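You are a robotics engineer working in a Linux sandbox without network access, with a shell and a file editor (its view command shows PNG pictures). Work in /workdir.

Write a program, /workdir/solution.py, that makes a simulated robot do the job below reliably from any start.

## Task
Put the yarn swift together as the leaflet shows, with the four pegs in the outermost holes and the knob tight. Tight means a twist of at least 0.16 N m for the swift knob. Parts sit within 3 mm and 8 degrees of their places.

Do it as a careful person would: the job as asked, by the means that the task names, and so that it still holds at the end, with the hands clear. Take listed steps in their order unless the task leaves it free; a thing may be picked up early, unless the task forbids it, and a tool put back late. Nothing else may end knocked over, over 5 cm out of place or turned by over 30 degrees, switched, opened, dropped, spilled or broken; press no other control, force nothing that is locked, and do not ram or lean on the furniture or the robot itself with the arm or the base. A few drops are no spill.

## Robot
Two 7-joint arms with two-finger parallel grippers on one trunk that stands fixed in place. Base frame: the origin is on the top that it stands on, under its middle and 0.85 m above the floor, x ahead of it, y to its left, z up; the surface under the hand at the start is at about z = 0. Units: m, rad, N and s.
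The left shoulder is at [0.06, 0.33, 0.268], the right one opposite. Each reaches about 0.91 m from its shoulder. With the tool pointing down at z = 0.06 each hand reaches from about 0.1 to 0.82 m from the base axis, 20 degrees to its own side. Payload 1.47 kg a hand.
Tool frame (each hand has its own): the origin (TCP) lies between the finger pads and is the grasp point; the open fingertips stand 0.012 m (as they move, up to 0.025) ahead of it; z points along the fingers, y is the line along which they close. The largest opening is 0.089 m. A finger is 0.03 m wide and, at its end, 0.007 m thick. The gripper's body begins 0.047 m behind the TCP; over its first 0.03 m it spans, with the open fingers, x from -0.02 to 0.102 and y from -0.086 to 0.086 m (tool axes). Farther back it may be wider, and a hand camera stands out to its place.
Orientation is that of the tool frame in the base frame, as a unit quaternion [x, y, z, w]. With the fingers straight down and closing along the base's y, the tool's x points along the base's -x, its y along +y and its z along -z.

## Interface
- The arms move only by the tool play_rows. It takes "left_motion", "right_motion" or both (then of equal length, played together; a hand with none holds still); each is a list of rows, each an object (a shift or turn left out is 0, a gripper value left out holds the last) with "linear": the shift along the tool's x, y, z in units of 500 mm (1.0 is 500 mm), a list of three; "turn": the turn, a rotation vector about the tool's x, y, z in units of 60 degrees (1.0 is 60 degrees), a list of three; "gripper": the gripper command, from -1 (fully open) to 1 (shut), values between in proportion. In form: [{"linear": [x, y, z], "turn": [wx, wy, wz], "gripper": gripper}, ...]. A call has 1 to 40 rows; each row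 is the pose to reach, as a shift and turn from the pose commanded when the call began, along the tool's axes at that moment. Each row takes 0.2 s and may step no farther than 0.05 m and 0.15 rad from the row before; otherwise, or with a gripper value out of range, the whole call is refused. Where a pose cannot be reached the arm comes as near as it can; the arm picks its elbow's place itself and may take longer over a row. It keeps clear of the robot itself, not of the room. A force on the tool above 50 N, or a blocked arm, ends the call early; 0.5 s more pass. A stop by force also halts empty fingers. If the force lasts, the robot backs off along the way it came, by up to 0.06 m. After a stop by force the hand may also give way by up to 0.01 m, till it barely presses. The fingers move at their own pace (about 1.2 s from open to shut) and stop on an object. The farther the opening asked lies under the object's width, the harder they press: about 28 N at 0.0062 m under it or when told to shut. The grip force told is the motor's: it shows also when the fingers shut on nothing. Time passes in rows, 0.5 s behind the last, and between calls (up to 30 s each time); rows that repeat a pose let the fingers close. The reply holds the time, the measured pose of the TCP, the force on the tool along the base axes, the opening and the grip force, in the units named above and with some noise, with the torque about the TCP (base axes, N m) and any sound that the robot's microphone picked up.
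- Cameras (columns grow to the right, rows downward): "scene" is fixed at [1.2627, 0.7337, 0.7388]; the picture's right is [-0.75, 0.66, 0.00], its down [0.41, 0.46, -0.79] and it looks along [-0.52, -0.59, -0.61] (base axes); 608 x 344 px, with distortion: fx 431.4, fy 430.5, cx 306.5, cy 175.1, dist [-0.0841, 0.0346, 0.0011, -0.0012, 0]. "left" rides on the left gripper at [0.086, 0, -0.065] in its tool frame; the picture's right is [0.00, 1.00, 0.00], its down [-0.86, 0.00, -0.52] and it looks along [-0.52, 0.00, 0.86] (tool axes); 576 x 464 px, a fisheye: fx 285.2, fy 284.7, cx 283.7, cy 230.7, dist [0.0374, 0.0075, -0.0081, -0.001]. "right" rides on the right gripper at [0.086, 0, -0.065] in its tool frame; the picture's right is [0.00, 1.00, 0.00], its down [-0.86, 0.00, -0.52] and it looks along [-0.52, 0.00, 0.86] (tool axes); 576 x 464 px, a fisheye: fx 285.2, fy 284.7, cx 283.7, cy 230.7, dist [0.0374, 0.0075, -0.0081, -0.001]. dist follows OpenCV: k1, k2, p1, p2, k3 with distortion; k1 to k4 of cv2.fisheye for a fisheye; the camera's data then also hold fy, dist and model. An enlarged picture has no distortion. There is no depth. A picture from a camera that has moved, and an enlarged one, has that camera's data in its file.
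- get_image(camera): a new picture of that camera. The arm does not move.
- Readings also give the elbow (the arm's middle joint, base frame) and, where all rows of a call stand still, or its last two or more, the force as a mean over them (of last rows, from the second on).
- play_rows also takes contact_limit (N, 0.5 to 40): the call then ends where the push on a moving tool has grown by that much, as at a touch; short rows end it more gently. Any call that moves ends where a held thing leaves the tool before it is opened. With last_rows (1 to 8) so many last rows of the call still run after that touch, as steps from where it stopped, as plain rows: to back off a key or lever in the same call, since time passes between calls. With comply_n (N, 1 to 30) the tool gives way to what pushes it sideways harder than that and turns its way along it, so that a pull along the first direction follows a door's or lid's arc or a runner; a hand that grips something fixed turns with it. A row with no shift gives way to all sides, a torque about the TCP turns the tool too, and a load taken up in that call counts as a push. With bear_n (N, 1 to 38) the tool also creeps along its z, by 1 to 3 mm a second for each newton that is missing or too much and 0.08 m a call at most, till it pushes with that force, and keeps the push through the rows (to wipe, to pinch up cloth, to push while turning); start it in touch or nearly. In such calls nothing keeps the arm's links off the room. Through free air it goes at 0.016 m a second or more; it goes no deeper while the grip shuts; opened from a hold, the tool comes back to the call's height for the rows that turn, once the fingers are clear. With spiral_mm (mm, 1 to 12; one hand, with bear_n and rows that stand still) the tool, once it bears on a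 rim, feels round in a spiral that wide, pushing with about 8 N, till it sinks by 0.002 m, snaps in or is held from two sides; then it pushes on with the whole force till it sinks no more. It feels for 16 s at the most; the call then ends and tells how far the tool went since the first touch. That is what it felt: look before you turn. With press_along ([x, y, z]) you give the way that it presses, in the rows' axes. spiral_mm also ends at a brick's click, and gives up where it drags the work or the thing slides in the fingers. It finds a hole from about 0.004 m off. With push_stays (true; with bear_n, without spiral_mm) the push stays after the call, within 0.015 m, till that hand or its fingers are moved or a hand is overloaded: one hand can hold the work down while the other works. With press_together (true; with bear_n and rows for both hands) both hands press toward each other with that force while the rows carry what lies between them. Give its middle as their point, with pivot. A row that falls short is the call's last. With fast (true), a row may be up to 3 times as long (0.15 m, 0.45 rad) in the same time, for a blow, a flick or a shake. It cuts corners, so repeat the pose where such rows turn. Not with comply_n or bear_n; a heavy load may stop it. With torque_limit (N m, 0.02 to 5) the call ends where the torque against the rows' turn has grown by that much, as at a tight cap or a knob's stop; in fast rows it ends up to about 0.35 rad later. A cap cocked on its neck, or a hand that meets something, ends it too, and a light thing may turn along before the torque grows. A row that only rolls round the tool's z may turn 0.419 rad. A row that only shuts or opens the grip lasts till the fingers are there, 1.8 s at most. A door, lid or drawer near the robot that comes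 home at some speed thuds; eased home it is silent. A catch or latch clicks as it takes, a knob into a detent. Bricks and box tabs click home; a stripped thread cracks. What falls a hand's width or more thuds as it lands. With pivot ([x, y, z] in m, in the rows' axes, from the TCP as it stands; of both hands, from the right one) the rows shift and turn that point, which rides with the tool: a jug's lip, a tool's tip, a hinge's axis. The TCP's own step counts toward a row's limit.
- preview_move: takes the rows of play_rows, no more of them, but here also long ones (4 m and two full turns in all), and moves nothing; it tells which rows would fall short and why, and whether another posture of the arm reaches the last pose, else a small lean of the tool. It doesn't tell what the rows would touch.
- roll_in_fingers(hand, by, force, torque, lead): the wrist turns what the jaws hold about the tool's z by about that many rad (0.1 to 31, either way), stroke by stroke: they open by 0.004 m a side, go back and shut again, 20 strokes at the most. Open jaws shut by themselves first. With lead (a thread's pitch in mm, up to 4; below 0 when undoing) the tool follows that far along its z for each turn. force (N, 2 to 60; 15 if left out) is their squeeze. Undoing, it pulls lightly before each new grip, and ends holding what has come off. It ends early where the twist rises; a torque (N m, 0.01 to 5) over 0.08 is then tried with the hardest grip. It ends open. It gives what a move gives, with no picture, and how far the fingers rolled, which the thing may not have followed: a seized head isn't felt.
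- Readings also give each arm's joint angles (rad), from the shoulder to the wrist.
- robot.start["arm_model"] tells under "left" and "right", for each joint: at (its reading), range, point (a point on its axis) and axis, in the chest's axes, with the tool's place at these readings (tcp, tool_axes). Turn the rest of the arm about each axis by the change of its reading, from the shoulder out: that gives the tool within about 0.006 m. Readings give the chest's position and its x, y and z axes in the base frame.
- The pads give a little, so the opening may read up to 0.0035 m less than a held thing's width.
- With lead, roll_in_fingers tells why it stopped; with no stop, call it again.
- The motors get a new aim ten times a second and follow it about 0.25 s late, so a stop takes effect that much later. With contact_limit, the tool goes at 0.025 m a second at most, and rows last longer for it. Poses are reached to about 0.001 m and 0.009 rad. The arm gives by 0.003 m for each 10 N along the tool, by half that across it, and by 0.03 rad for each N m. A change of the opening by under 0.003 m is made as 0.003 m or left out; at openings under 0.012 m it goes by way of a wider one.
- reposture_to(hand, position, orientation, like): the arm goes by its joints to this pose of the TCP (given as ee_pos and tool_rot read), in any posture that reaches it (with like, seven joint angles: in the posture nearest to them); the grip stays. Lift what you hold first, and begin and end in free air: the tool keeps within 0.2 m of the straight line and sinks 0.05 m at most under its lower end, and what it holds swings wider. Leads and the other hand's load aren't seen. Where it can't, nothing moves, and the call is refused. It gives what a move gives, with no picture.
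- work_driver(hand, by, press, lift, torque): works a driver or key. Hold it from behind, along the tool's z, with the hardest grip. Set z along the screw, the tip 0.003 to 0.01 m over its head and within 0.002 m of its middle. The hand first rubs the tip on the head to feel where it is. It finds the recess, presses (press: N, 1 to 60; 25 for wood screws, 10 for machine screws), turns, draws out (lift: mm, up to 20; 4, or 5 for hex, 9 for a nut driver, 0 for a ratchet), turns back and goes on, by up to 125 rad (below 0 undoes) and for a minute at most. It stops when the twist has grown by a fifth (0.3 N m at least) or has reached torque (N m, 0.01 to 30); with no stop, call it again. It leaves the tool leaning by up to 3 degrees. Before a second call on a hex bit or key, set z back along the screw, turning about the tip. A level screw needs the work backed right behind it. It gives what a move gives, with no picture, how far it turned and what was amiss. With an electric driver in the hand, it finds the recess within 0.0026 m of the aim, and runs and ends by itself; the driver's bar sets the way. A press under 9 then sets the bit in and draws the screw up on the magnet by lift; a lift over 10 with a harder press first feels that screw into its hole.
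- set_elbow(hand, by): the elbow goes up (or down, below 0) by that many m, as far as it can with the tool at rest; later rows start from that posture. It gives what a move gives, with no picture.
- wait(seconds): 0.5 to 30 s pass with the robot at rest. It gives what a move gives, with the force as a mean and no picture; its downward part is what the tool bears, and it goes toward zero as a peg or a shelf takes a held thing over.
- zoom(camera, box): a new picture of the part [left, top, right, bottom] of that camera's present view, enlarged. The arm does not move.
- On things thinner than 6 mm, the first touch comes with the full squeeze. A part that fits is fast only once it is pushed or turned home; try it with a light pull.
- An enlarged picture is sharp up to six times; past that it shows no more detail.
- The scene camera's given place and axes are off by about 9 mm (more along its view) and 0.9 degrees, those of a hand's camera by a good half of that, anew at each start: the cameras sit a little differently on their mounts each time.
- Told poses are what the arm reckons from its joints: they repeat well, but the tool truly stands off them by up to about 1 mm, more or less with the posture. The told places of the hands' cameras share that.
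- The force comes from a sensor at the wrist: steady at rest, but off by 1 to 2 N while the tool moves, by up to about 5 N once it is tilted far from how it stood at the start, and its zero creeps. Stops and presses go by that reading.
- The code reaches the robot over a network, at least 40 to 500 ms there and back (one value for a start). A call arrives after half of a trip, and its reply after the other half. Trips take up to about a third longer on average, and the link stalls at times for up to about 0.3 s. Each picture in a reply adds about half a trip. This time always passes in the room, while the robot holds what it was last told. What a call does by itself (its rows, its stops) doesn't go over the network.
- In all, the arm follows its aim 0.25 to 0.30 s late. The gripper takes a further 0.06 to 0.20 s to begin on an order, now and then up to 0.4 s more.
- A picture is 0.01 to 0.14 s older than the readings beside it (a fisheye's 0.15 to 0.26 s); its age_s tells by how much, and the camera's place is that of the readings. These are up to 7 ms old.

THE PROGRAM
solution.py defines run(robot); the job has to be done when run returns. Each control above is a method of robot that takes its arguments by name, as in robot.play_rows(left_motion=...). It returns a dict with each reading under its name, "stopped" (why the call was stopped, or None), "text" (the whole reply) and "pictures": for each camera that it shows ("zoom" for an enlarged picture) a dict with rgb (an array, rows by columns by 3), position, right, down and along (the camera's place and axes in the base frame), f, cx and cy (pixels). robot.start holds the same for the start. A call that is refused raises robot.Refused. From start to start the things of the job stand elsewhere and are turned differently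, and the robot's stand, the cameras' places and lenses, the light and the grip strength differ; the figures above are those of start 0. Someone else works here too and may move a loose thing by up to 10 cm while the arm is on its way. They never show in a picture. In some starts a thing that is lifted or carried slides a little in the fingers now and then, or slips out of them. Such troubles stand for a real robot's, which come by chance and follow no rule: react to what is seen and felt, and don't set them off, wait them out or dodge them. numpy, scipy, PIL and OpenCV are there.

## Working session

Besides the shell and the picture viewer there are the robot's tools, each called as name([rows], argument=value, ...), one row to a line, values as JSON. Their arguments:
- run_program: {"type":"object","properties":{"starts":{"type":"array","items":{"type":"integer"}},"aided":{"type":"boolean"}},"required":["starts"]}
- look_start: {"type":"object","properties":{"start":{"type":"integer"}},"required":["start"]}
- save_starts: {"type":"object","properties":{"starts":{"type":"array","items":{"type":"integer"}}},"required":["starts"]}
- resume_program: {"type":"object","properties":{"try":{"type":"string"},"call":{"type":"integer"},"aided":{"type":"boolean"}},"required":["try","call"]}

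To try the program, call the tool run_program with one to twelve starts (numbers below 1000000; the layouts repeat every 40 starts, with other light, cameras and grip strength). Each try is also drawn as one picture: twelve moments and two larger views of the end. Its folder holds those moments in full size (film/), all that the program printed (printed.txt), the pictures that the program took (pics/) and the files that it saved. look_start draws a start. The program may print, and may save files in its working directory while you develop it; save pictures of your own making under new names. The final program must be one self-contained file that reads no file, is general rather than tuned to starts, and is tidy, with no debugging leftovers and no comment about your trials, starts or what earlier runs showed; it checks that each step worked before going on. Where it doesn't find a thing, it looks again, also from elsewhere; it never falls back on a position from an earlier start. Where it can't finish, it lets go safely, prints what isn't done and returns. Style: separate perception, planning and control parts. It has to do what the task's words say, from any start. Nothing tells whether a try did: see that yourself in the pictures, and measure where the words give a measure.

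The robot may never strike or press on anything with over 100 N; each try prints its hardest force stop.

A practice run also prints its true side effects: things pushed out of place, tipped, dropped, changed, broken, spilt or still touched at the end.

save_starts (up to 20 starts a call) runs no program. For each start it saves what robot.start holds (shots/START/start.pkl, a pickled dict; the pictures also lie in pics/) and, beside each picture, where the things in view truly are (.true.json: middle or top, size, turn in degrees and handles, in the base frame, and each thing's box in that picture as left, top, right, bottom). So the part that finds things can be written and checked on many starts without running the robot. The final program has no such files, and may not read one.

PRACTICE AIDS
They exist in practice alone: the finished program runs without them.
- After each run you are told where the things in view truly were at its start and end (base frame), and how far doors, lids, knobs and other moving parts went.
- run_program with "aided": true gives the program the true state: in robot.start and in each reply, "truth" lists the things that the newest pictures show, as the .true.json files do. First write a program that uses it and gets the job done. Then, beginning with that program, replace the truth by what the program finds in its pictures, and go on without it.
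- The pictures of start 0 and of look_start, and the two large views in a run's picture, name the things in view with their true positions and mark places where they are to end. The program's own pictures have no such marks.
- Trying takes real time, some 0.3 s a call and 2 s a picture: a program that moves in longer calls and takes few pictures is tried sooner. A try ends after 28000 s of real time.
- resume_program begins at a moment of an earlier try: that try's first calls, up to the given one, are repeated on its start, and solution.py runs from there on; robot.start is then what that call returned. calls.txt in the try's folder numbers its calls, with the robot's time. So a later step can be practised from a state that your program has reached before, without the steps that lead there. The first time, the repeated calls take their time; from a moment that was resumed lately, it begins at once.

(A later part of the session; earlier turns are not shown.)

View /workdir/runs/017_start3/film.png

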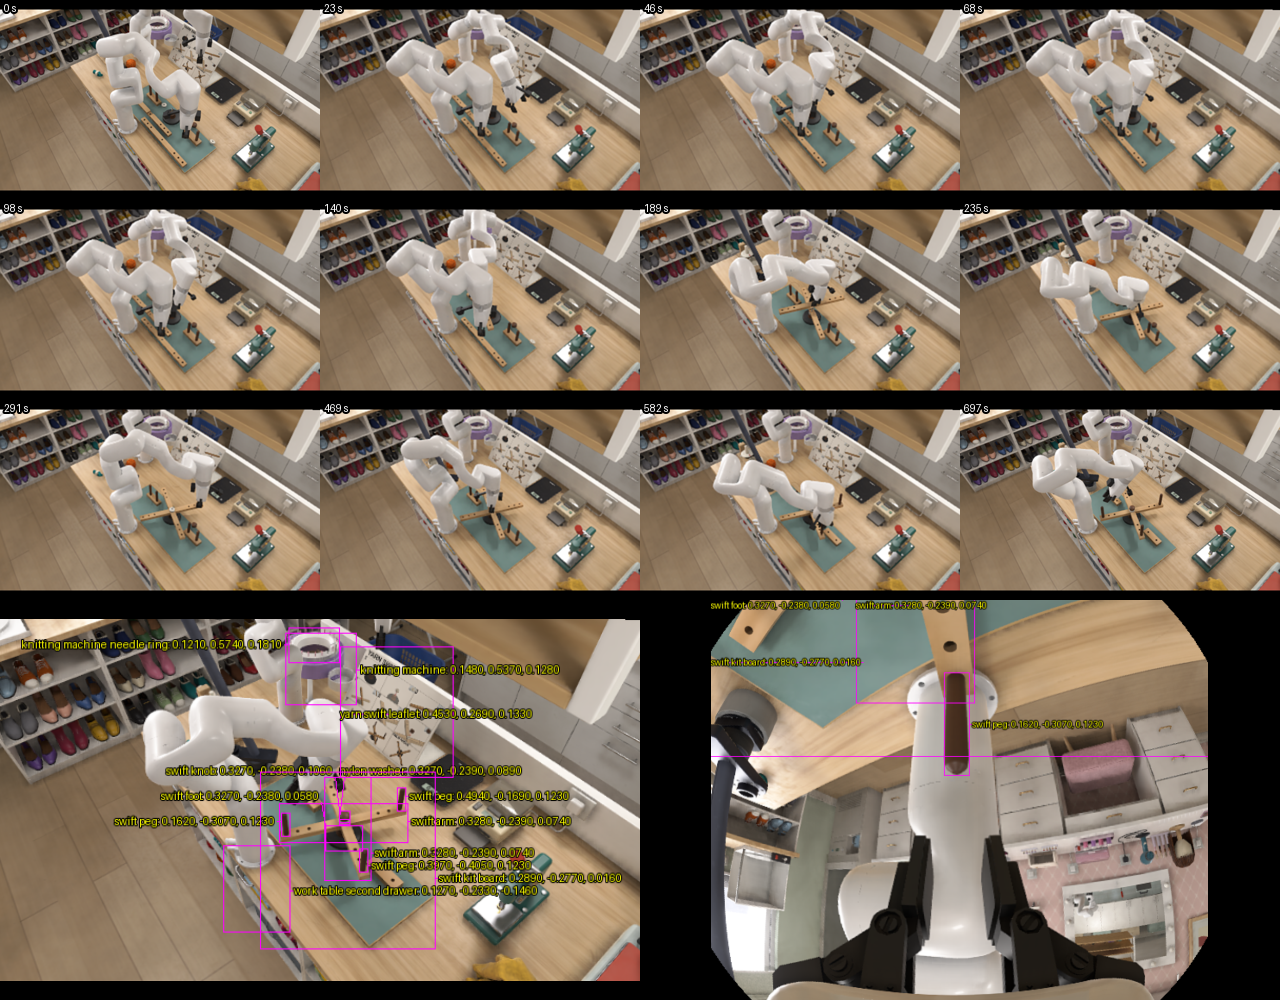

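```bash
cd /workdir && wc -l src/*.py && cat src/a_base.py src/b_kit.py src/c_fit.py
```

```text
  130 src/a_base.py
  191 src/b_kit.py
  180 src/c_fit.py
  203 src/d_find.py
  537 src/e_plan.py
  321 src/f_control.py
  264 src/g_job.py
 1826 total
"""Puts the yarn swift together: washer, both arms, washer, knob, then the four pegs.

The file has four parts: the kit's dimensions, perception (pictures to poses), planning (poses to
arm postures) and control (postures to robot calls, and the job itself).
Poses are 4 x 4 matrices in the base frame; units are m, rad and N.
"""
import copy
import itertools
from dataclasses import dataclass, field

import cv2
import numpy as np
from scipy.spatial.transform import Rotation

# ======================================================================================
# Geometry
# ======================================================================================

X, Y, Z = AXES = np.eye(3)


def dot(a, b):
    return np.sum(a * b, axis=-1)


def length(v):
    return np.linalg.norm(v, axis=-1)


def unit(v):
    v = np.asarray(v, float)
    return v / np.maximum(length(v), 1e-12)[..., None]


def level(v):
    """The horizontal part of a vector."""
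    return np.asarray(v) * [1.0, 1.0, 0.0]


def bearing(v):
    return np.arctan2(v[..., 1], v[..., 0])


def heading(angle):
    """The horizontal unit vector with this bearing."""
    return np.stack([np.cos(angle), np.sin(angle), np.zeros_like(angle)], -1)


def wrap(angle, period=2 * np.pi):
    return (angle + period / 2) % period - period / 2


def angle_between(a, b):
    return np.arccos(np.clip(dot(unit(a), unit(b)), -1, 1))


def angle_about(axis, a, b):
    """The turn about the axis that takes a nearest to b."""
    return np.arctan2(dot(axis, np.cross(a, b)), dot(a, b) - dot(a, axis) * dot(b, axis))


def spin(axis, angle=1.0):
    """Rotation matrices about the axes, by the angles times the axes' lengths."""
    turn = (length(axis) * np.asarray(angle, float))[..., None, None]
    cross = np.cross(AXES, unit(axis)[..., None, :])
    return AXES + np.sin(turn) * cross + (1 - np.cos(turn)) * (cross @ cross)


def swing(a, b):
    """The least rotation that takes direction a to direction b."""
    return spin(unit(np.cross(a, b)), angle_between(a, b))


def rotate(R, v):
    return np.einsum('...ij,...j->...i', R, v)


def pose(position=(0, 0, 0), R=AXES):
    position, R = np.asarray(position, float), np.asarray(R, float)
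    T = np.zeros(np.broadcast_shapes(position.shape[:-1], R.shape[:-2]) + (4, 4))
    T[..., :3, :3], T[..., :3, 3], T[..., 3, 3] = R, position, 1.0
    return T


def origin(T):
    return T[..., :3, 3]


def axes(T):
    return T[..., :3, :3]


def axis(T, index):
    return T[..., :3, index]


def rotation_vector(T):
    return Rotation.from_matrix(axes(T)).as_rotvec()


def inverse(T):
    back = axes(T).swapaxes(-1, -2)
    return pose(-rotate(back, origin(T)), back)


def place(T, points):
    """Points (n, 3) of a frame, seen from outside it; a stack of poses gives a stack of them."""
    return points @ axes(T).swapaxes(-1, -2) + origin(T)[..., None, :]


def shifted(T, offset):
    return pose(origin(T) + offset, axes(T))


def nudged(T, change, along=AXES):
    """T shifted by change[:3] and turned about its origin by change[3:], along the given axes."""
    return pose(origin(T) + change[..., :3] @ along.T, spin(change[..., 3:] @ along.T) @ axes(T))


def ring(radius, height, count=48):
    return radius * heading(np.arange(count) * 2 * np.pi / count) + height * Z


def corners(low, high):
    return np.array(list(itertools.product(*zip(low, high))), float)


def lattice(*values):
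    """All combinations of the values, one to a row."""
    return np.stack(np.meshgrid(*values, indexing='ij'), -1).reshape(-1, len(values))


# ======================================================================================
# The kit and the gripper: dimensions and shapes
# ======================================================================================

BOARD_SIZE = np.array([0.66, 0.25, 0.009])
RACK_HEIGHT, RACK_WIDTH, RACK_OVERHANG = 0.022, 0.04, 0.025
HUB_TOP, SPINDLE_TOP = 0.045, 0.098             # above the foot's sole
WASHER_HEIGHT, ARM_HEIGHT, KNOB_HEIGHT = 0.010, 0.020, 0.023
CROSS_BOTTOM = HUB_TOP + WASHER_HEIGHT
HOLES = np.array([0.110, 0.145, 0.180])         # from an arm's middle, on both sides
PEG_LENGTH, TENON = 0.113, 0.017
KNOB_SEAT = 0.0045                              # how far the knob sinks on the spindle before the thread
THREAD_LEAD = 1.25                              # mm

FULL_OPENING = 0.0889
PAD_HALF_WIDTH, PAD_INSET, PAD_LENGTH = 0.014, 0.002, 0.037

# Weights on log red, green and blue under which a material stands out from its surroundings.
WHITE, BROWN, WOOD = (1.0, -2.0, 2.0), (3.0, -5.3, 2.0), (0.5, 1.5, -1.0)
BLACK, TEAL = (-0.3, -0.4, -0.3), (-2.0, 2.0, 0.0)


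def mm(*values):
    return np.array(values[0] if len(values) == 1 else values, float) / 1000


def lathe(*profile, count=48):
    """A convex body of revolution from (radius, height) pairs in mm."""
    return np.concatenate([ring(*mm(pair), count) for pair in profile])


def straight_edge(a, b, outward, face=(0, 0, 0), count=8):
    """Rows of point, tangent, direction out of the material, and normal of the face that shows the edge."""
    points = a + (b - a) * (np.arange(count)[:, None] + 0.5) / count
    return np.stack(np.broadcast_arrays(points, unit(b - a), np.array(outward, float), np.array(face, float)), 1)


def hole_edge(centre, radius, face, count=20):
    spokes = ring(1.0, 0.0, count)
    return np.stack(np.broadcast_arrays(centre + radius * spokes, np.cross(Z, spokes), -spokes, face), 1)


@dataclass(eq=False)
class Shape:
    """How a thing looks: its tone, groups of convex bodies that each give one outline, fixed edges, and telling marks."""
    tone: tuple
    bodies: list = field(default_factory=list)
    edges: np.ndarray = field(default_factory=lambda: np.zeros((0, 4, 3)))
    marks: np.ndarray = field(default_factory=lambda: np.zeros((0, 4, 3)))


@dataclass(eq=False)
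class Solid:
    """A box, or a cylinder about its z, that takes up room."""
    pose: np.ndarray
    half: np.ndarray
    round: bool = False

    def distance(self, points, margin=0.0):
        """Signed distance to the points, with the solid widened (not heightened) by the margin."""
        x, y, z = np.moveaxis(np.abs((points - origin(self.pose)) @ axes(self.pose)), -1, 0)
        x, y = (np.hypot(x, y), -1.0) if self.round else (x, y)
        x, y, z = x - self.half[0] - margin, y - self.half[1] - margin, z - self.half[2]
        outside = np.sqrt(np.maximum(x, 0) ** 2 + np.maximum(y, 0) ** 2 + np.maximum(z, 0) ** 2)
        return outside + np.minimum(np.maximum(np.maximum(x, y), z), 0)

    def hull(self):
        if self.round:
            return place(self.pose, np.concatenate([ring(self.half[0], s * self.half[2], 16) for s in (1, -1)]))
        along = np.linspace(-1, 1, 21)
        return place(self.pose, lattice(along, [-1, 1], [-1, 1]) * self.half)


def cylinder(radius, bottom, top):
    return Solid(pose(mm(0, 0, (bottom + top) / 2)), mm(radius, radius, (top - bottom) / 2), True)


@dataclass(eq=False)
class Kind:
    """A kind of part. Its frame has z up as the part sits in the finished swift."""
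    name: str
    shape: Shape
    solids: list
    probes: np.ndarray              # pairs of points, one on the part and one beside it
    height: float
    width: float = 0.0              # between the pads
    grip_span: tuple = (0, 0)       # the heights between which the pads can hold it
    leans: tuple = (0,)             # degrees by which the tool may lean from its axis, either way
    turns: int = 1                  # from how many sides round its z it is taken
    turn_doubt: float = 0.0         # how loosely a guess knows its turn about z; 0 where that does not show


def spokes(inner, outer, count=12):
    return np.stack([lathe(inner, count=count), lathe(outer, count=count)], 1)


def arm_kind(name, notch):
    """An arm with its notch up (1) or down (-1)."""
    edges, holes, probes = [], [], []
    for face in (1, -1):
        z, gap = 10 * face, 18 * (face == notch)
        holes.append(hole_edge(mm(0, 0, 0 if gap else z), 0.0046, face * Z))
        for end in (1, -1):
            holes += [hole_edge(end * r * X + mm(0, 0, z), 0.0053, face * Z) for r in HOLES]
            edges += [straight_edge(mm(end * gap, y, z), mm(end * 200, y, z), y * Y / 15, face * Z, 30) for y in (15, -15)]
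            edges.append(straight_edge(mm(end * 200, -15, z), mm(end * 200, 15, z), end * X, face * Z, 6))
    for x in np.concatenate([HOLES, -HOLES]):
        probes.append(spokes((10, 10), (0, 10), 4) + x * X)
    shape = Shape(WOOD, edges=np.concatenate(edges), marks=np.concatenate(holes))
    return Kind(name, shape, [Solid(pose(), mm(200, 15, 10))], np.concatenate(probes), ARM_HEIGHT,
                0.030, (-0.009, 0.0) if notch > 0 else (0.001, 0.010), (0, 8, 15), 2, 0.02)


FOOT = Kind('foot', Shape(BROWN, [[lathe((57.6, 0), (57.6, 13.5), count=64)],
                                  [lathe((24, 18.3), (19, 26.3)), lathe((19, 26.3), (19, 44.5), (18.5, 45))]]),
            [cylinder(58, 0, 17), cylinder(22, 0, 45), cylinder(4, 0, 98)],
            np.concatenate([spokes((50, 14), (68, 5)), spokes((14, 35), (42, 16), 6)]), 0.0)
WASHER = Kind('washer', Shape(WHITE, [[lathe((16.6, -5), (16.97, -4.6), (16.97, 4.6), (16.6, 5))]],
                              np.concatenate([hole_edge(mm(0, 0, 5 * s), 0.00462, s * Z) for s in (1, -1)])),
              [cylinder(17, -5, 5)], spokes((11, 5), (24, 0)), WASHER_HEIGHT, 0.034, (-0.004, 0.005), (0, 8, 15, 22, 30), 48)
KNOB = Kind('knob', Shape(BROWN, [[lathe((16.95, -4.5), (16.9, 7.4), (16.25, 8.3), (2, 11.3), count=12) @ spin(Z, np.pi / 12)]]),
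            [cylinder(17, -11.5, 11.5)], spokes((10, 5), (24, 0)), KNOB_HEIGHT, 0.033, (-0.008, 0.008),
            (0, 12, 25, 40), 48, 0.2)
PEG = Kind('peg', Shape(BROWN, [[lathe((8.45, -39.5), (8.45, 49), (7.2, 52), (3.1, 56.5)),
                                 lathe((5, -39.5), (5, -55.3), (3.8, -56.5))]]),
           [cylinder(8.5, -56.5, 56.5)], np.concatenate([spokes((2, z), (15, z), 4) for z in (5, 45, -30, 25, -12)]),
           PEG_LENGTH, 0.017, (0.018, 0.049), (0, 12, 24, 35, 46, 60, 75, 90), 24)
STANDING_PEG = Shape(BROWN, [PEG.shape.bodies[0][:1]])
LOWER_ARM, UPPER_ARM = ARMS = arm_kind('arm with the notch up', 1), arm_kind('arm with the notch down', -1)
HOLE = Kind('hole', Shape(WOOD), [], spokes((10, 0), (0, 0), 8), 0.0)

FELT = Shape(TEAL, edges=np.concatenate(
    [straight_edge(mm(-326, y, 0), mm(326, y, 0), y * Y / 121, count=40) for y in (121, -121)] +
    [straight_edge(mm(x, -121, 0), mm(x, 121, 0), x * X / 326, count=24) for x in (326, -326)]))


@dataclass(eq=False)
class Thing:
    kind: Kind
    pose: np.ndarray

    def solids(self):
        return [Solid(self.pose @ s.pose, s.half, s.round) for s in self.kind.solids]

    def hull(self):
        return np.concatenate([solid.hull() for solid in self.solids()])


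def fingertip(opening):
    """How far the fingertips stand ahead of the TCP."""
    return np.sqrt(0.055 ** 2 - (opening / 2 - 0.009) ** 2) - 0.0303


def finger_spheres(opening):
    """Rows of x, y, z and radius that cover both fingers and their links, in the tool frame."""
    s, tip = 500 * opening, 1000 * fingertip(opening)
    pivot, elbow = np.array([0, s + 11, tip - 46, 9]), np.array([0, 46 + 0.72 * s, -38 - 0.5 * s, 9])
    finger = np.concatenate([
        lattice([-12.5, -6, 0, 6, 12.5], [s + 3.5], tip - np.array([3.5, 11, 19, 28, 38]), [3.5]),
        lattice([-3.5, 3.5], [s + 9.5], tip - np.array([16, 26, 36]), [5]),
        np.linspace(pivot, elbow, 5), np.linspace(elbow, [0, 45, -78, 10], 4)[1:],
        np.linspace(pivot, [0, 20, -62, 15], 4)[1:]])
    return np.concatenate([finger, finger * [1, -1, 1, 1]]) / 1000


PALM_SPHERES = np.concatenate([
    lattice([-12, 4, 21], np.linspace(-44, 44, 7), [-55], [8]), lattice([4], [-30, 0, 30], [-74], [25]),
    lattice([0], [-22, 22], [-100], [33]), lattice([0], [-14, 14], [-128], [40]), [[0, 5, -165, 48]],
    lattice([-44], [-7, 7], [-96, -110], [15]),
    [[84, 0, -83, 16], [95, 0, -77, 15], [99, 0, -90, 16], [70, 0, -99, 18], [50, 0, -110, 20]]]) / 1000


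def gripper_hulls(opening):
    """Convex pieces of the gripper as its own camera sees them, in the tool frame."""
    s, tip = 500 * opening, 1000 * fingertip(opening)
    finger = [corners((-16, s, tip - 41), (16, s + 7, tip)), corners((-9, s + 5, tip - 50), (9, s + 15, tip - 10)),
              np.concatenate([corners((-16, s + 2, tip - 55), (16, s + 22, tip - 37)), corners((-16, 8, -70), (16, 90, -55))])]
    return [mm(piece * [1, side, 1]) for piece in finger for side in (1, -1)] + [mm(corners((-20, -55, -70), (30, 55, -46)))]


def open_finger_shape(side):
    """The silhouette of one fully open finger, which the hand's camera is set by."""
    edges = [((16.26, 51.22, 7.88), (16.34, 51.22, -4.12), Y, 14), ((15.24, 47.2, 10.57), (15.24, 50.6, 10.57), Z, 10),
             ((11.46, 44.31, 10.45), (-10.54, 44.31, 10.3), -Y, 18), ((-14.04, 44.31, 6.68), (-13.84, 44.31, -23.32), -Y, 24),
             ((8.03, 58.31, -1.17), (8.19, 58.31, -25.17), Y, 22), ((-15.36, 47, -27.98), (-15.36, 49.4, -27.98), -X, 8)]
    return np.concatenate([straight_edge(mm(a), mm(b), outward, count=count) for a, b, outward, count in edges]) * [1, side, 1]


OPEN_FINGERS = Shape(BLACK, edges=np.concatenate([open_finger_shape(side) for side in (1, -1)]))


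# ======================================================================================
# Perception: cameras and outline fitting
# ======================================================================================

class View:
    """One picture with its camera's place and lens."""

    def __init__(self, picture, correction=np.eye(4)):
        told = np.array([picture['right'], picture['down'], picture['along']]).T
        self.pose = pose(picture['position'], Rotation.from_matrix(told).as_matrix()) @ correction
        self.focal = np.array([picture['f'], picture.get('fy', picture['f'])])
        self.centre = np.array([picture['cx'], picture['cy']])
        self.model, self.dist = picture.get('model'), picture.get('dist')
        self.rgb = cv2.GaussianBlur(picture['rgb'].astype(np.float32), (0, 0), 0.7)
        self.log = np.log(self.rgb + 8)
        self.clear = np.zeros(self.rgb.shape[:2], np.float32)      # 1 where nothing known is in the way
        self.clear[3:-3, 3:-3] = 1
        if self.model == 'fisheye':
            rows, columns = np.indices(self.clear.shape)
            self.clear[np.hypot(columns - self.centre[0], rows - self.centre[1]) > 1.02 * self.focal[0]] = 0

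    def project(self, points):
        local = (points - origin(self.pose)) @ axes(self.pose)
        flat = local[..., :2] / np.maximum(local[..., 2:], 1e-3)
        r2 = dot(flat, flat)[..., None]
        if self.model == 'fisheye':
            r = np.sqrt(r2) + 1e-9
            flat = flat / r * np.arctan(r) * np.polyval([*self.dist[::-1], 1], np.arctan(r) ** 2)
        elif self.model:
            k1, k2, p1, p2, k3 = self.dist
            r2 = np.minimum(r2, 1.5)
            flat = flat * (np.polyval([k3, k2, k1, 1], r2) + 2 * (flat @ [p2, p1])[..., None]) + r2 * [p2, p1]
        return np.clip(flat * self.focal + self.centre, -9000, 9000)

    def scale(self, point):
        """Pixels to the metre at that point."""
        return self.focal[0] / max((point - origin(self.pose)) @ axis(self.pose, 2), 0.03)

    def hide(self, clouds, margin=3):
        """Marks the pixels behind these convex bodies as unusable."""
        for cloud in clouds:
            cloud = cloud[(cloud - origin(self.pose)) @ axis(self.pose, 2) > 0.004]
            if len(cloud) > 2:
                hull = cv2.convexHull(self.project(cloud).astype(np.int32))
                cv2.fillConvexPoly(self.clear, hull, 0)
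                cv2.polylines(self.clear, [hull], True, 0, 2 * margin)
        return self

    def sees(self, points):
        return sample(self.clear, self.project(points)) > 0.99


def sample(image, pixels):
    """The image's values at an array of (column, row) places; zero outside."""
    flat = pixels.reshape(-1, 2).astype(np.float32)
    padded = np.pad(flat, ((0, 1024 - len(flat) % 1024), (0, 0))).reshape(-1, 1024, 2)
    values = cv2.remap(image, padded, None, cv2.INTER_LINEAR)
    return values.reshape(-1, *image.shape[2:])[:len(flat)].reshape(pixels.shape[:-1] + image.shape[2:])


def quarter_turn(v):
    return np.stack([v[..., 1], -v[..., 0]], -1)


def silhouette(view, T, clouds, count):
    """Points on the outline of a union of convex bodies, and the outward directions in the picture."""
    hulls = []
    for cloud in clouds:
        pixels = view.project(place(T, cloud)).astype(np.float32)
        order = cv2.convexHull(pixels, returnPoints=False)[:, 0]
        hulls.append((cloud[order], pixels[order], length(np.roll(pixels[order], -1, 0) - pixels[order])))
    step = sum(sides.sum() for *_, sides in hulls) / count + 1e-6
    points, normals = [], []
    for cloud, pixels, sides in hulls:
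        ends = np.cumsum(sides)
        run = np.arange(step / 2, ends[-1], step)
        this = np.searchsorted(ends, run)
        following = (this + 1) % len(cloud)
        share = (1 - (ends[this] - run) / sides[this])[:, None]
        spots = pixels[this] + share * (pixels[following] - pixels[this])
        bare = np.ones(len(run), bool)
        for _, other, _ in hulls:
            if other is not pixels:
                outward = unit(quarter_turn(np.roll(other, -1, 0) - other))
                bare &= dot(spots[:, None] - other, outward).max(1) > 1.0
        points.append((cloud[this] + share * (cloud[following] - cloud[this]))[bare])
        normals.append(unit(quarter_turn(pixels[following] - pixels[this]))[bare])
    return np.concatenate(points), np.concatenate(normals)


def outline(view, shape, T):
    """The shape's edges that the view shows at pose T: points in its own frame, normals in the picture, and which are marks."""
    found = [(*silhouette(view, T, clouds, 90), False) for clouds in shape.bodies]
    eye = origin(inverse(T) @ view.pose)
    for edges in (shape.edges, shape.marks):
        points, tangent, outward, face = edges.swapaxes(0, 1)
        facing = (dot(unit(eye - points), face) > 0.2) | (length(face) == 0)
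        spots, ahead, aside = (view.project(place(T, points + 1e-4 * v)) for v in (0, tangent, outward))
        normals = unit(quarter_turn(ahead - spots))
        normals *= np.sign(dot(normals, aside - spots))[:, None]
        found.append((points[facing], normals[facing], edges is shape.marks))
    points, normals, marked = (np.concatenate(part) for part in zip(*[(p, n, np.full(len(p), m)) for p, n, m in found]))
    seen = view.sees(place(T, points))
    return points[seen], normals[seen], marked[seen]


def coarse_fit(views, shape, guess, spread, along):
    """Cross-entropy search for the pose whose outline has the shape's tone inside it."""
    random = np.random.default_rng(0)
    free = spread > 0
    mean, cover = np.zeros(6), np.diag(spread[free] ** 2)
    tones = [view.log @ np.float32(shape.tone) for view in views]
    for blur in np.geomspace(np.clip(0.4 * spread[:3].max(), 0.0008, 0.003), 0.0004, 6):
        changes = np.tile(mean, (500, 1))
        changes[1:, free] += random.multivariate_normal(np.zeros(free.sum()), cover, 499)
        poses = nudged(guess, changes, along)
        scores = [-0.004 * length(changes[:, free] / spread[free]) ** 2]
        for view, tone in zip(views, tones):
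            points, normals, _ = outline(view, shape, poses[0])
            if len(points) > 8:
                sigma = np.clip(blur * view.scale(origin(poses[0])), 0.8, 14)
                soft = cv2.GaussianBlur(tone, (0, 0), sigma)
                keep = np.unique(np.linspace(0, len(points) - 1, 160).astype(int))
                spots, across = view.project(place(poses, points[keep])), 1.3 * sigma * normals[keep]
                step = np.tanh((sample(soft, spots - across) - sample(soft, spots + across)) / 0.3)
                scores.append((step * sample(view.clear, spots + across) * sample(view.clear, spots - across)).mean(1))
        elite = changes[np.argsort(-sum(scores))[:30]]
        mean = elite[:10].mean(0)
        cover = 0.15 * cover + 1.2 * np.atleast_2d(np.cov(elite[:, free].T))
    return nudged(guess, mean, along)


def find_edges(view, shape, spots, normals, reach):
    """Along each normal, the offset of the best colour edge, and how far it can be trusted (0 to 1)."""
    steps = np.arange(-reach - 3, reach + 4)
    line = spots[:, None] + steps[:, None] * normals[:, None]
    colour = sum(sample(view.rgb, line + side * quarter_turn(normals)[:, None]) for side in (-1.2, 0, 1.2)) / 3
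    tone = np.log(colour + 8) @ shape.tone
    slope = length(colour[:, 3:-1] - colour[:, 1:-3])
    drop = tone[:, :-4] - tone[:, 4:]
    before, here, after = slope[:, :-2], slope[:, 1:-1], slope[:, 2:]
    trust = np.tanh(here / 14) * (0.2 + 0.8 * np.tanh(np.maximum(drop[:, 1:-1], 0) / 0.12))
    trust *= (here >= before) & (here >= after)
    best = np.argmax(trust * np.exp(-0.7 * (steps[3:-3] / reach) ** 2), 1)[:, None]
    before, here, after, trust = (np.take_along_axis(v, best, 1)[:, 0] for v in (before, here, after, trust))
    return steps[3:-3][best[:, 0]] + np.clip(0.5 * (after - before) / (2 * here - before - after + 1e-6), -1, 1), trust


@dataclass
class Fit:
    pose: np.ndarray
    support: float          # the share of the visible outline that lies on edges, in the worst view


def fit(views, shape, guess, spread, along=AXES, search=True):
    """The shape's pose near the guess; spread is the guess's doubt in shift and turn, 0 where it is fixed."""
    spread = np.array(spread, float)
    T = coarse_fit(views, shape, guess, spread, along) if search else guess
    probes = np.diag(spread) * 1e-3
    for reach in (8, 6, 4, 4, 3, 3, 3):
        offset = np.concatenate([origin(T) - origin(guess), rotation_vector(T @ inverse(guess))])
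        offset = (offset.reshape(2, 3) @ along).ravel() / np.where(spread > 0, spread, np.inf)
        rows, targets, shares = [np.eye(6)], [-offset], []
        for view in views:
            points, normals, marked = outline(view, shape, T)
            if len(points) < 12:
                continue
            spots = view.project(place(T, points))
            gaps, trust = find_edges(view, shape, spots, normals, reach)
            slopes = dot(view.project(place(nudged(T, probes, along), points)) - spots, normals).T * 1e3
            root = np.sqrt(trust / (1 + (gaps / (0.2 * reach)) ** 2) ** 1.5)
            rows.append(slopes * root[:, None])
            targets.append(gaps * root)
            on_edge = (np.abs(gaps) < 0.8 + 0.0002 * view.scale(origin(T))) * np.minimum(trust / 0.6, 1)
            shares.append(np.mean([on_edge[group].mean() for group in (marked, ~marked) if group.sum() > 5]))
        A, b = np.concatenate(rows), np.concatenate(targets)
        T = nudged(T, np.linalg.solve(A.T @ A, A.T @ b) * spread, along)
    return Fit(T, min(shares, default=0.0))
```

```bash
cd /workdir && cat src/d_find.py
```

```text
# ======================================================================================
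# Perception: finding the kit
# ======================================================================================

SEARCH_MARGIN = 0.14        # how far round the board loose parts are looked for
FAIR_SUPPORT, GOOD_SUPPORT, SURE_SUPPORT = 0.45, 0.6, 0.72


@dataclass(eq=False)
class Scene:
    """What is known of the table: the board (its pose is that of its top), the racks and the things."""
    board: np.ndarray
    racks: list = field(default_factory=list)
    things: list = field(default_factory=list)

    def ground(self):
        table = Solid(shifted(self.board, -(BOARD_SIZE[2] + 0.05) * Z), np.array([2.0, 2.0, 0.05]))
        return [table, Solid(shifted(self.board, -BOARD_SIZE[2] / 2 * Z), BOARD_SIZE / 2)]

    def solids(self, without=()):
        """Everything that stands above the ground."""
        return self.racks + [s for thing in self.things if thing not in without for s in thing.solids()]

    def of(self, *kinds):
        return [thing for thing in self.things if thing.kind in kinds]

    def is_taken(self, T, without=()):
        """Whether a thing at this pose would stand in another one."""
        return any(solid.distance(origin(T)) < 0.002 for solid in self.solids(without) if solid.half[0] > 0.005)

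    def mask(self, view, thing, without=()):
        """The view with all masked that may stand between the camera and the thing."""
        floor = thing.pose[2, 3] + 0.01 * (thing.kind is FOOT)
        hulls = [solid.hull() for solid in self.solids([thing, *without])]
        return view.hide([np.maximum(hull, [-9, -9, floor]) for hull in hulls if hull[:, 2].max() > floor + 0.001])

    def off_board(self, points):
        """How far the points lie outside the board's edge; below zero over it."""
        return Solid(self.board, np.array([*BOARD_SIZE[:2] / 2, 9.0])).distance(points)

    def ground_height(self, points):
        return self.board[2, 3] - BOARD_SIZE[2] * (self.off_board(points) > 0)

    def top_height(self, points, without=()):
        """The height at which something let down at these points would come to rest."""
        height = self.ground_height(points)
        for solid in self.solids(without):
            if solid.half[0] > 0.012:
                over = solid.distance(level(points) + solid.pose[2, 3] * Z) < 0
                height = np.maximum(height, over * (solid.pose[2, 3] + solid.half[2]))
        return height

    def spots(self, step, margin):
        """A grid of points over the board and round it."""
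        reach = BOARD_SIZE[:2] / 2 + margin
        return place(self.board, lattice(np.arange(-reach[0], reach[0], step), np.arange(-reach[1], reach[1], step), [0.0]))


def mount_correction(views, tool):
    """How the camera truly sits against its told place, from pictures of the open fingers; None if unclear."""
    found = fit(views, OPEN_FINGERS, tool, [0.006] * 3 + [0.012] * 3)
    if found.support < 0.7:
        return None
    told = views[0].pose
    return inverse(told) @ tool @ inverse(found.pose) @ told


def find_board(views):
    """The pose of the board, to a few cm, from the patch of felt in any of the pictures; None if there is none."""
    step, size = 0.01, 241
    grid = lattice(*[(np.arange(size) - size // 2) * step] * 2, [BOARD_SIZE[2]])
    votes, seen = np.zeros(len(grid)), np.full(len(grid), 0.3)
    for view in views:
        red, green, blue = sample(view.log, view.project(grid)).T
        felt = (green - red > 0.03) & (green - red < 0.35) & (green - blue > -0.04) & (green - blue < 0.22) & (green > 4.1)
        weight = view.sees(grid) * (length(grid - origin(view.pose)) < 1.8) * (length(grid) < 1.15)
        votes, seen = votes + felt * weight, seen + weight
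    evidence = np.float32(np.sqrt(votes / seen)).reshape(size, size)
    long, wide = np.rint(BOARD_SIZE[:2] / step).astype(int) | 1
    best, board = 0.15, None
    for angle in np.radians(np.arange(0, 180, 3)):
        turned = sample(evidence, (grid @ spin(Z, angle).T)[:, 1::-1] / step + size // 2).reshape(size, size)
        inside, around = cv2.blur(turned, (wide, long)), cv2.blur(turned, (wide + 12, long + 12))
        score = (2 * inside - 1.75 * around).ravel()
        if score.max() > best:
            best, board = score.max(), pose(spin(Z, angle) @ grid[score.argmax()], spin(Z, angle))
    return board


def likeness(kind, views, poses, probes=slice(None)):
    """From -1 to 1 for each pose: whether the part's tone is there and not beside it, over the views that show it."""
    points = place(poses, kind.probes[probes].reshape(-1, 3))
    total, seen = np.zeros(len(poses)), np.full(len(poses), 0.15)
    for view in views:
        pixels = view.project(points)
        tone, clear = sample(view.log @ np.float32(kind.shape.tone), pixels), sample(view.clear, pixels).mean(1)
        weight = (clear > 0.9) * np.minimum(0.45 / length(origin(poses) - origin(view.pose)), 1) ** 3
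        total, seen = total + weight * np.tanh((tone[:, ::2] - tone[:, 1::2]) / 0.25).mean(1), seen + weight
    return total / seen


def likely_poses(kind, views, poses, count, apart):
    """The best few of the poses, no two of them nearer than `apart`."""
    if len(poses) > 3000:
        poses = poses[np.argsort(-likeness(kind, views, poses, slice(0, 12, 3)))[:3000]]
    scores, best = likeness(kind, views, poses), []
    while len(best) < count and scores.max(initial=0) > 0.25:
        best.append(poses[scores.argmax()])
        scores[length(level(origin(poses) - origin(best[-1]))) < apart] = 0
    return best


def resting_spots(scene, without):
    """Points on the ground and on top of things where a loose part could lie."""
    spots = level(scene.spots(0.005, SEARCH_MARGIN))
    ground, top = scene.ground_height(spots), scene.top_height(spots, without)
    return np.concatenate([spots + ground[:, None] * Z, (spots + top[:, None] * Z)[top > ground]])


def arm_guesses(views, spots):
    """Arm poses that would put two of its holes on two dark dots."""
    dots = np.array([origin(T) for T in likely_poses(HOLE, views, pose(spots + ARM_HEIGHT * Z), 60, 0.015)])
    guesses = [shifted(pose(a - ARM_HEIGHT / 2 * Z, spin(Z, bearing(b - a))), -inner * unit(b - a))
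               for a, b in itertools.permutations(dots, 2) for inner, outer in itertools.combinations([*-HOLES[::-1], *HOLES], 2)
               if abs(length(b - a) - (outer - inner)) < 0.006 and abs(a[2] - b[2]) < 0.002]
    return np.reshape(guesses, (-1, 4, 4))


def guesses(kind, views, scene, without=()):
    """Rough poses at which a part of this kind may be, the likeliest first."""
    spots = resting_spots(scene, without)
    if kind in (LOWER_ARM, UPPER_ARM):
        return likely_poses(kind, views, arm_guesses(views, spots), 4, 0.02)
    if kind is not PEG:
        return likely_poses(kind, views, pose(spots + kind.height / 2 * Z), 2 if kind is FOOT else 6, 0.025)
    over_board = spots[(scene.off_board(spots) < 0) & (spots[:, 2] < scene.board[2, 3] + 0.001)]
    return likely_poses(kind, views, pose(over_board + (RACK_HEIGHT + PEG_LENGTH / 2 - TENON) * Z), 8, 0.02)


def lying_peg_guesses(views, scene, without=()):
    spots = resting_spots(scene, without)[::2] + PEG.width / 2 * Z
    darkest = sum(sample(v.log @ np.float32(BROWN), v.project(spots)) * v.sees(spots) for v in views)
    spots = spots[np.argsort(-darkest / (0.3 + sum(v.sees(spots) for v in views)))[:1500]]
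    turns = spin(Z, np.radians(np.arange(0, 360, 10))) @ spin(Y, np.pi / 2)
    return likely_poses(PEG, views, pose(spots[:, None], turns).reshape(-1, 4, 4), 6, 0.03)


def shape_at(kind, T):
    return STANDING_PEG if kind is PEG and axis(T, 2)[2] > 0.9 else kind.shape


def settle_pose(kind, views, guess, doubt=0.004):
    """The best fit near the guess: upright if that explains the outline, else however the part is tipped."""
    shape, turn = shape_at(kind, guess), kind.turn_doubt
    tipped = angle_between(axis(guess, 2), Z) > 0.1
    if not tipped:
        upright = pose(origin(guess), swing(axis(guess, 2), Z) @ axes(guess))
        best = fit(views, shape, upright, [doubt, doubt, 0.0007, 0, 0, turn])
        if best.support > 0.85 or kind is FOOT:
            return best
    tip = {WASHER: 0.3, KNOB: 0.3, PEG: 0.08}.get(kind, 0.04)
    starts = [guess]
    if kind in (WASHER, KNOB) and not tipped:
        starts = [pose(origin(best.pose), spin(heading(a), 0.55) @ axes(guess)) for a in np.arange(5) * 0.4 * np.pi]
    elif kind is PEG and axis(guess, 2)[2] < 0.5:
        starts.append(guess @ pose(-0.008 * Z, spin(X, np.pi)))
    loose = max((fit(views, shape, T, [doubt, doubt, max(0.003, 0.008 * (kind is PEG)), tip, tip, turn], axes(T))
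                 for T in starts), key=lambda found: found.support)
    return loose if tipped or loose.support > best.support + 0.08 else best


def shown_share(view, thing):
    """How much of the thing is in the picture and not masked."""
    return view.sees(thing.hull()).mean()


def fit_held(kind, view, guess):
    """The pose of a part between the pads, which fix it but for a slide and a turn in their plane."""
    turn = kind.turn_doubt if kind is KNOB else 0.004 * (kind in ARMS)
    return fit([view], kind.shape, guess, [0.003, 0.0003, 0.003, 0.005, 0.07, turn], axes(guess))


def notch_is_up(views, T):
    """Whether the arm's middle hole shows on the floor of a notch rather than on its top face."""
    trust = []
    for depth in (0.0, ARM_HEIGHT / 2):
        hole = Shape(WOOD, edges=hole_edge((ARM_HEIGHT / 2 - depth) * Z, 0.0046, Z))
        trust.append(sum(fit([view], hole, T, [1e-4, 1e-4, 0, 0, 0, 0], search=False).support for view in views))
    return trust[1] > trust[0]


def racks_under(pegs, board):
    """The racks' solids, from the pegs that stand in them."""
    racks = []
    for a, b in itertools.combinations_with_replacement([origin(peg.pose) for peg in pegs], 2):
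        if length(a - b) < 0.1:
            middle = level(a + b) / 2 + (board[2, 3] + RACK_HEIGHT / 2) * Z
            half = np.array([length(a - b) + 2 * RACK_OVERHANG, RACK_WIDTH, RACK_HEIGHT]) / 2
            racks.append((Solid(pose(middle, axes(board)), half), length(a - b)))
    pairs = [rack for rack, span in racks if span > 0]
    return pairs + [rack for rack, span in racks if span == 0 and all(p.distance(origin(rack.pose)) > 0 for p in pairs)]
```

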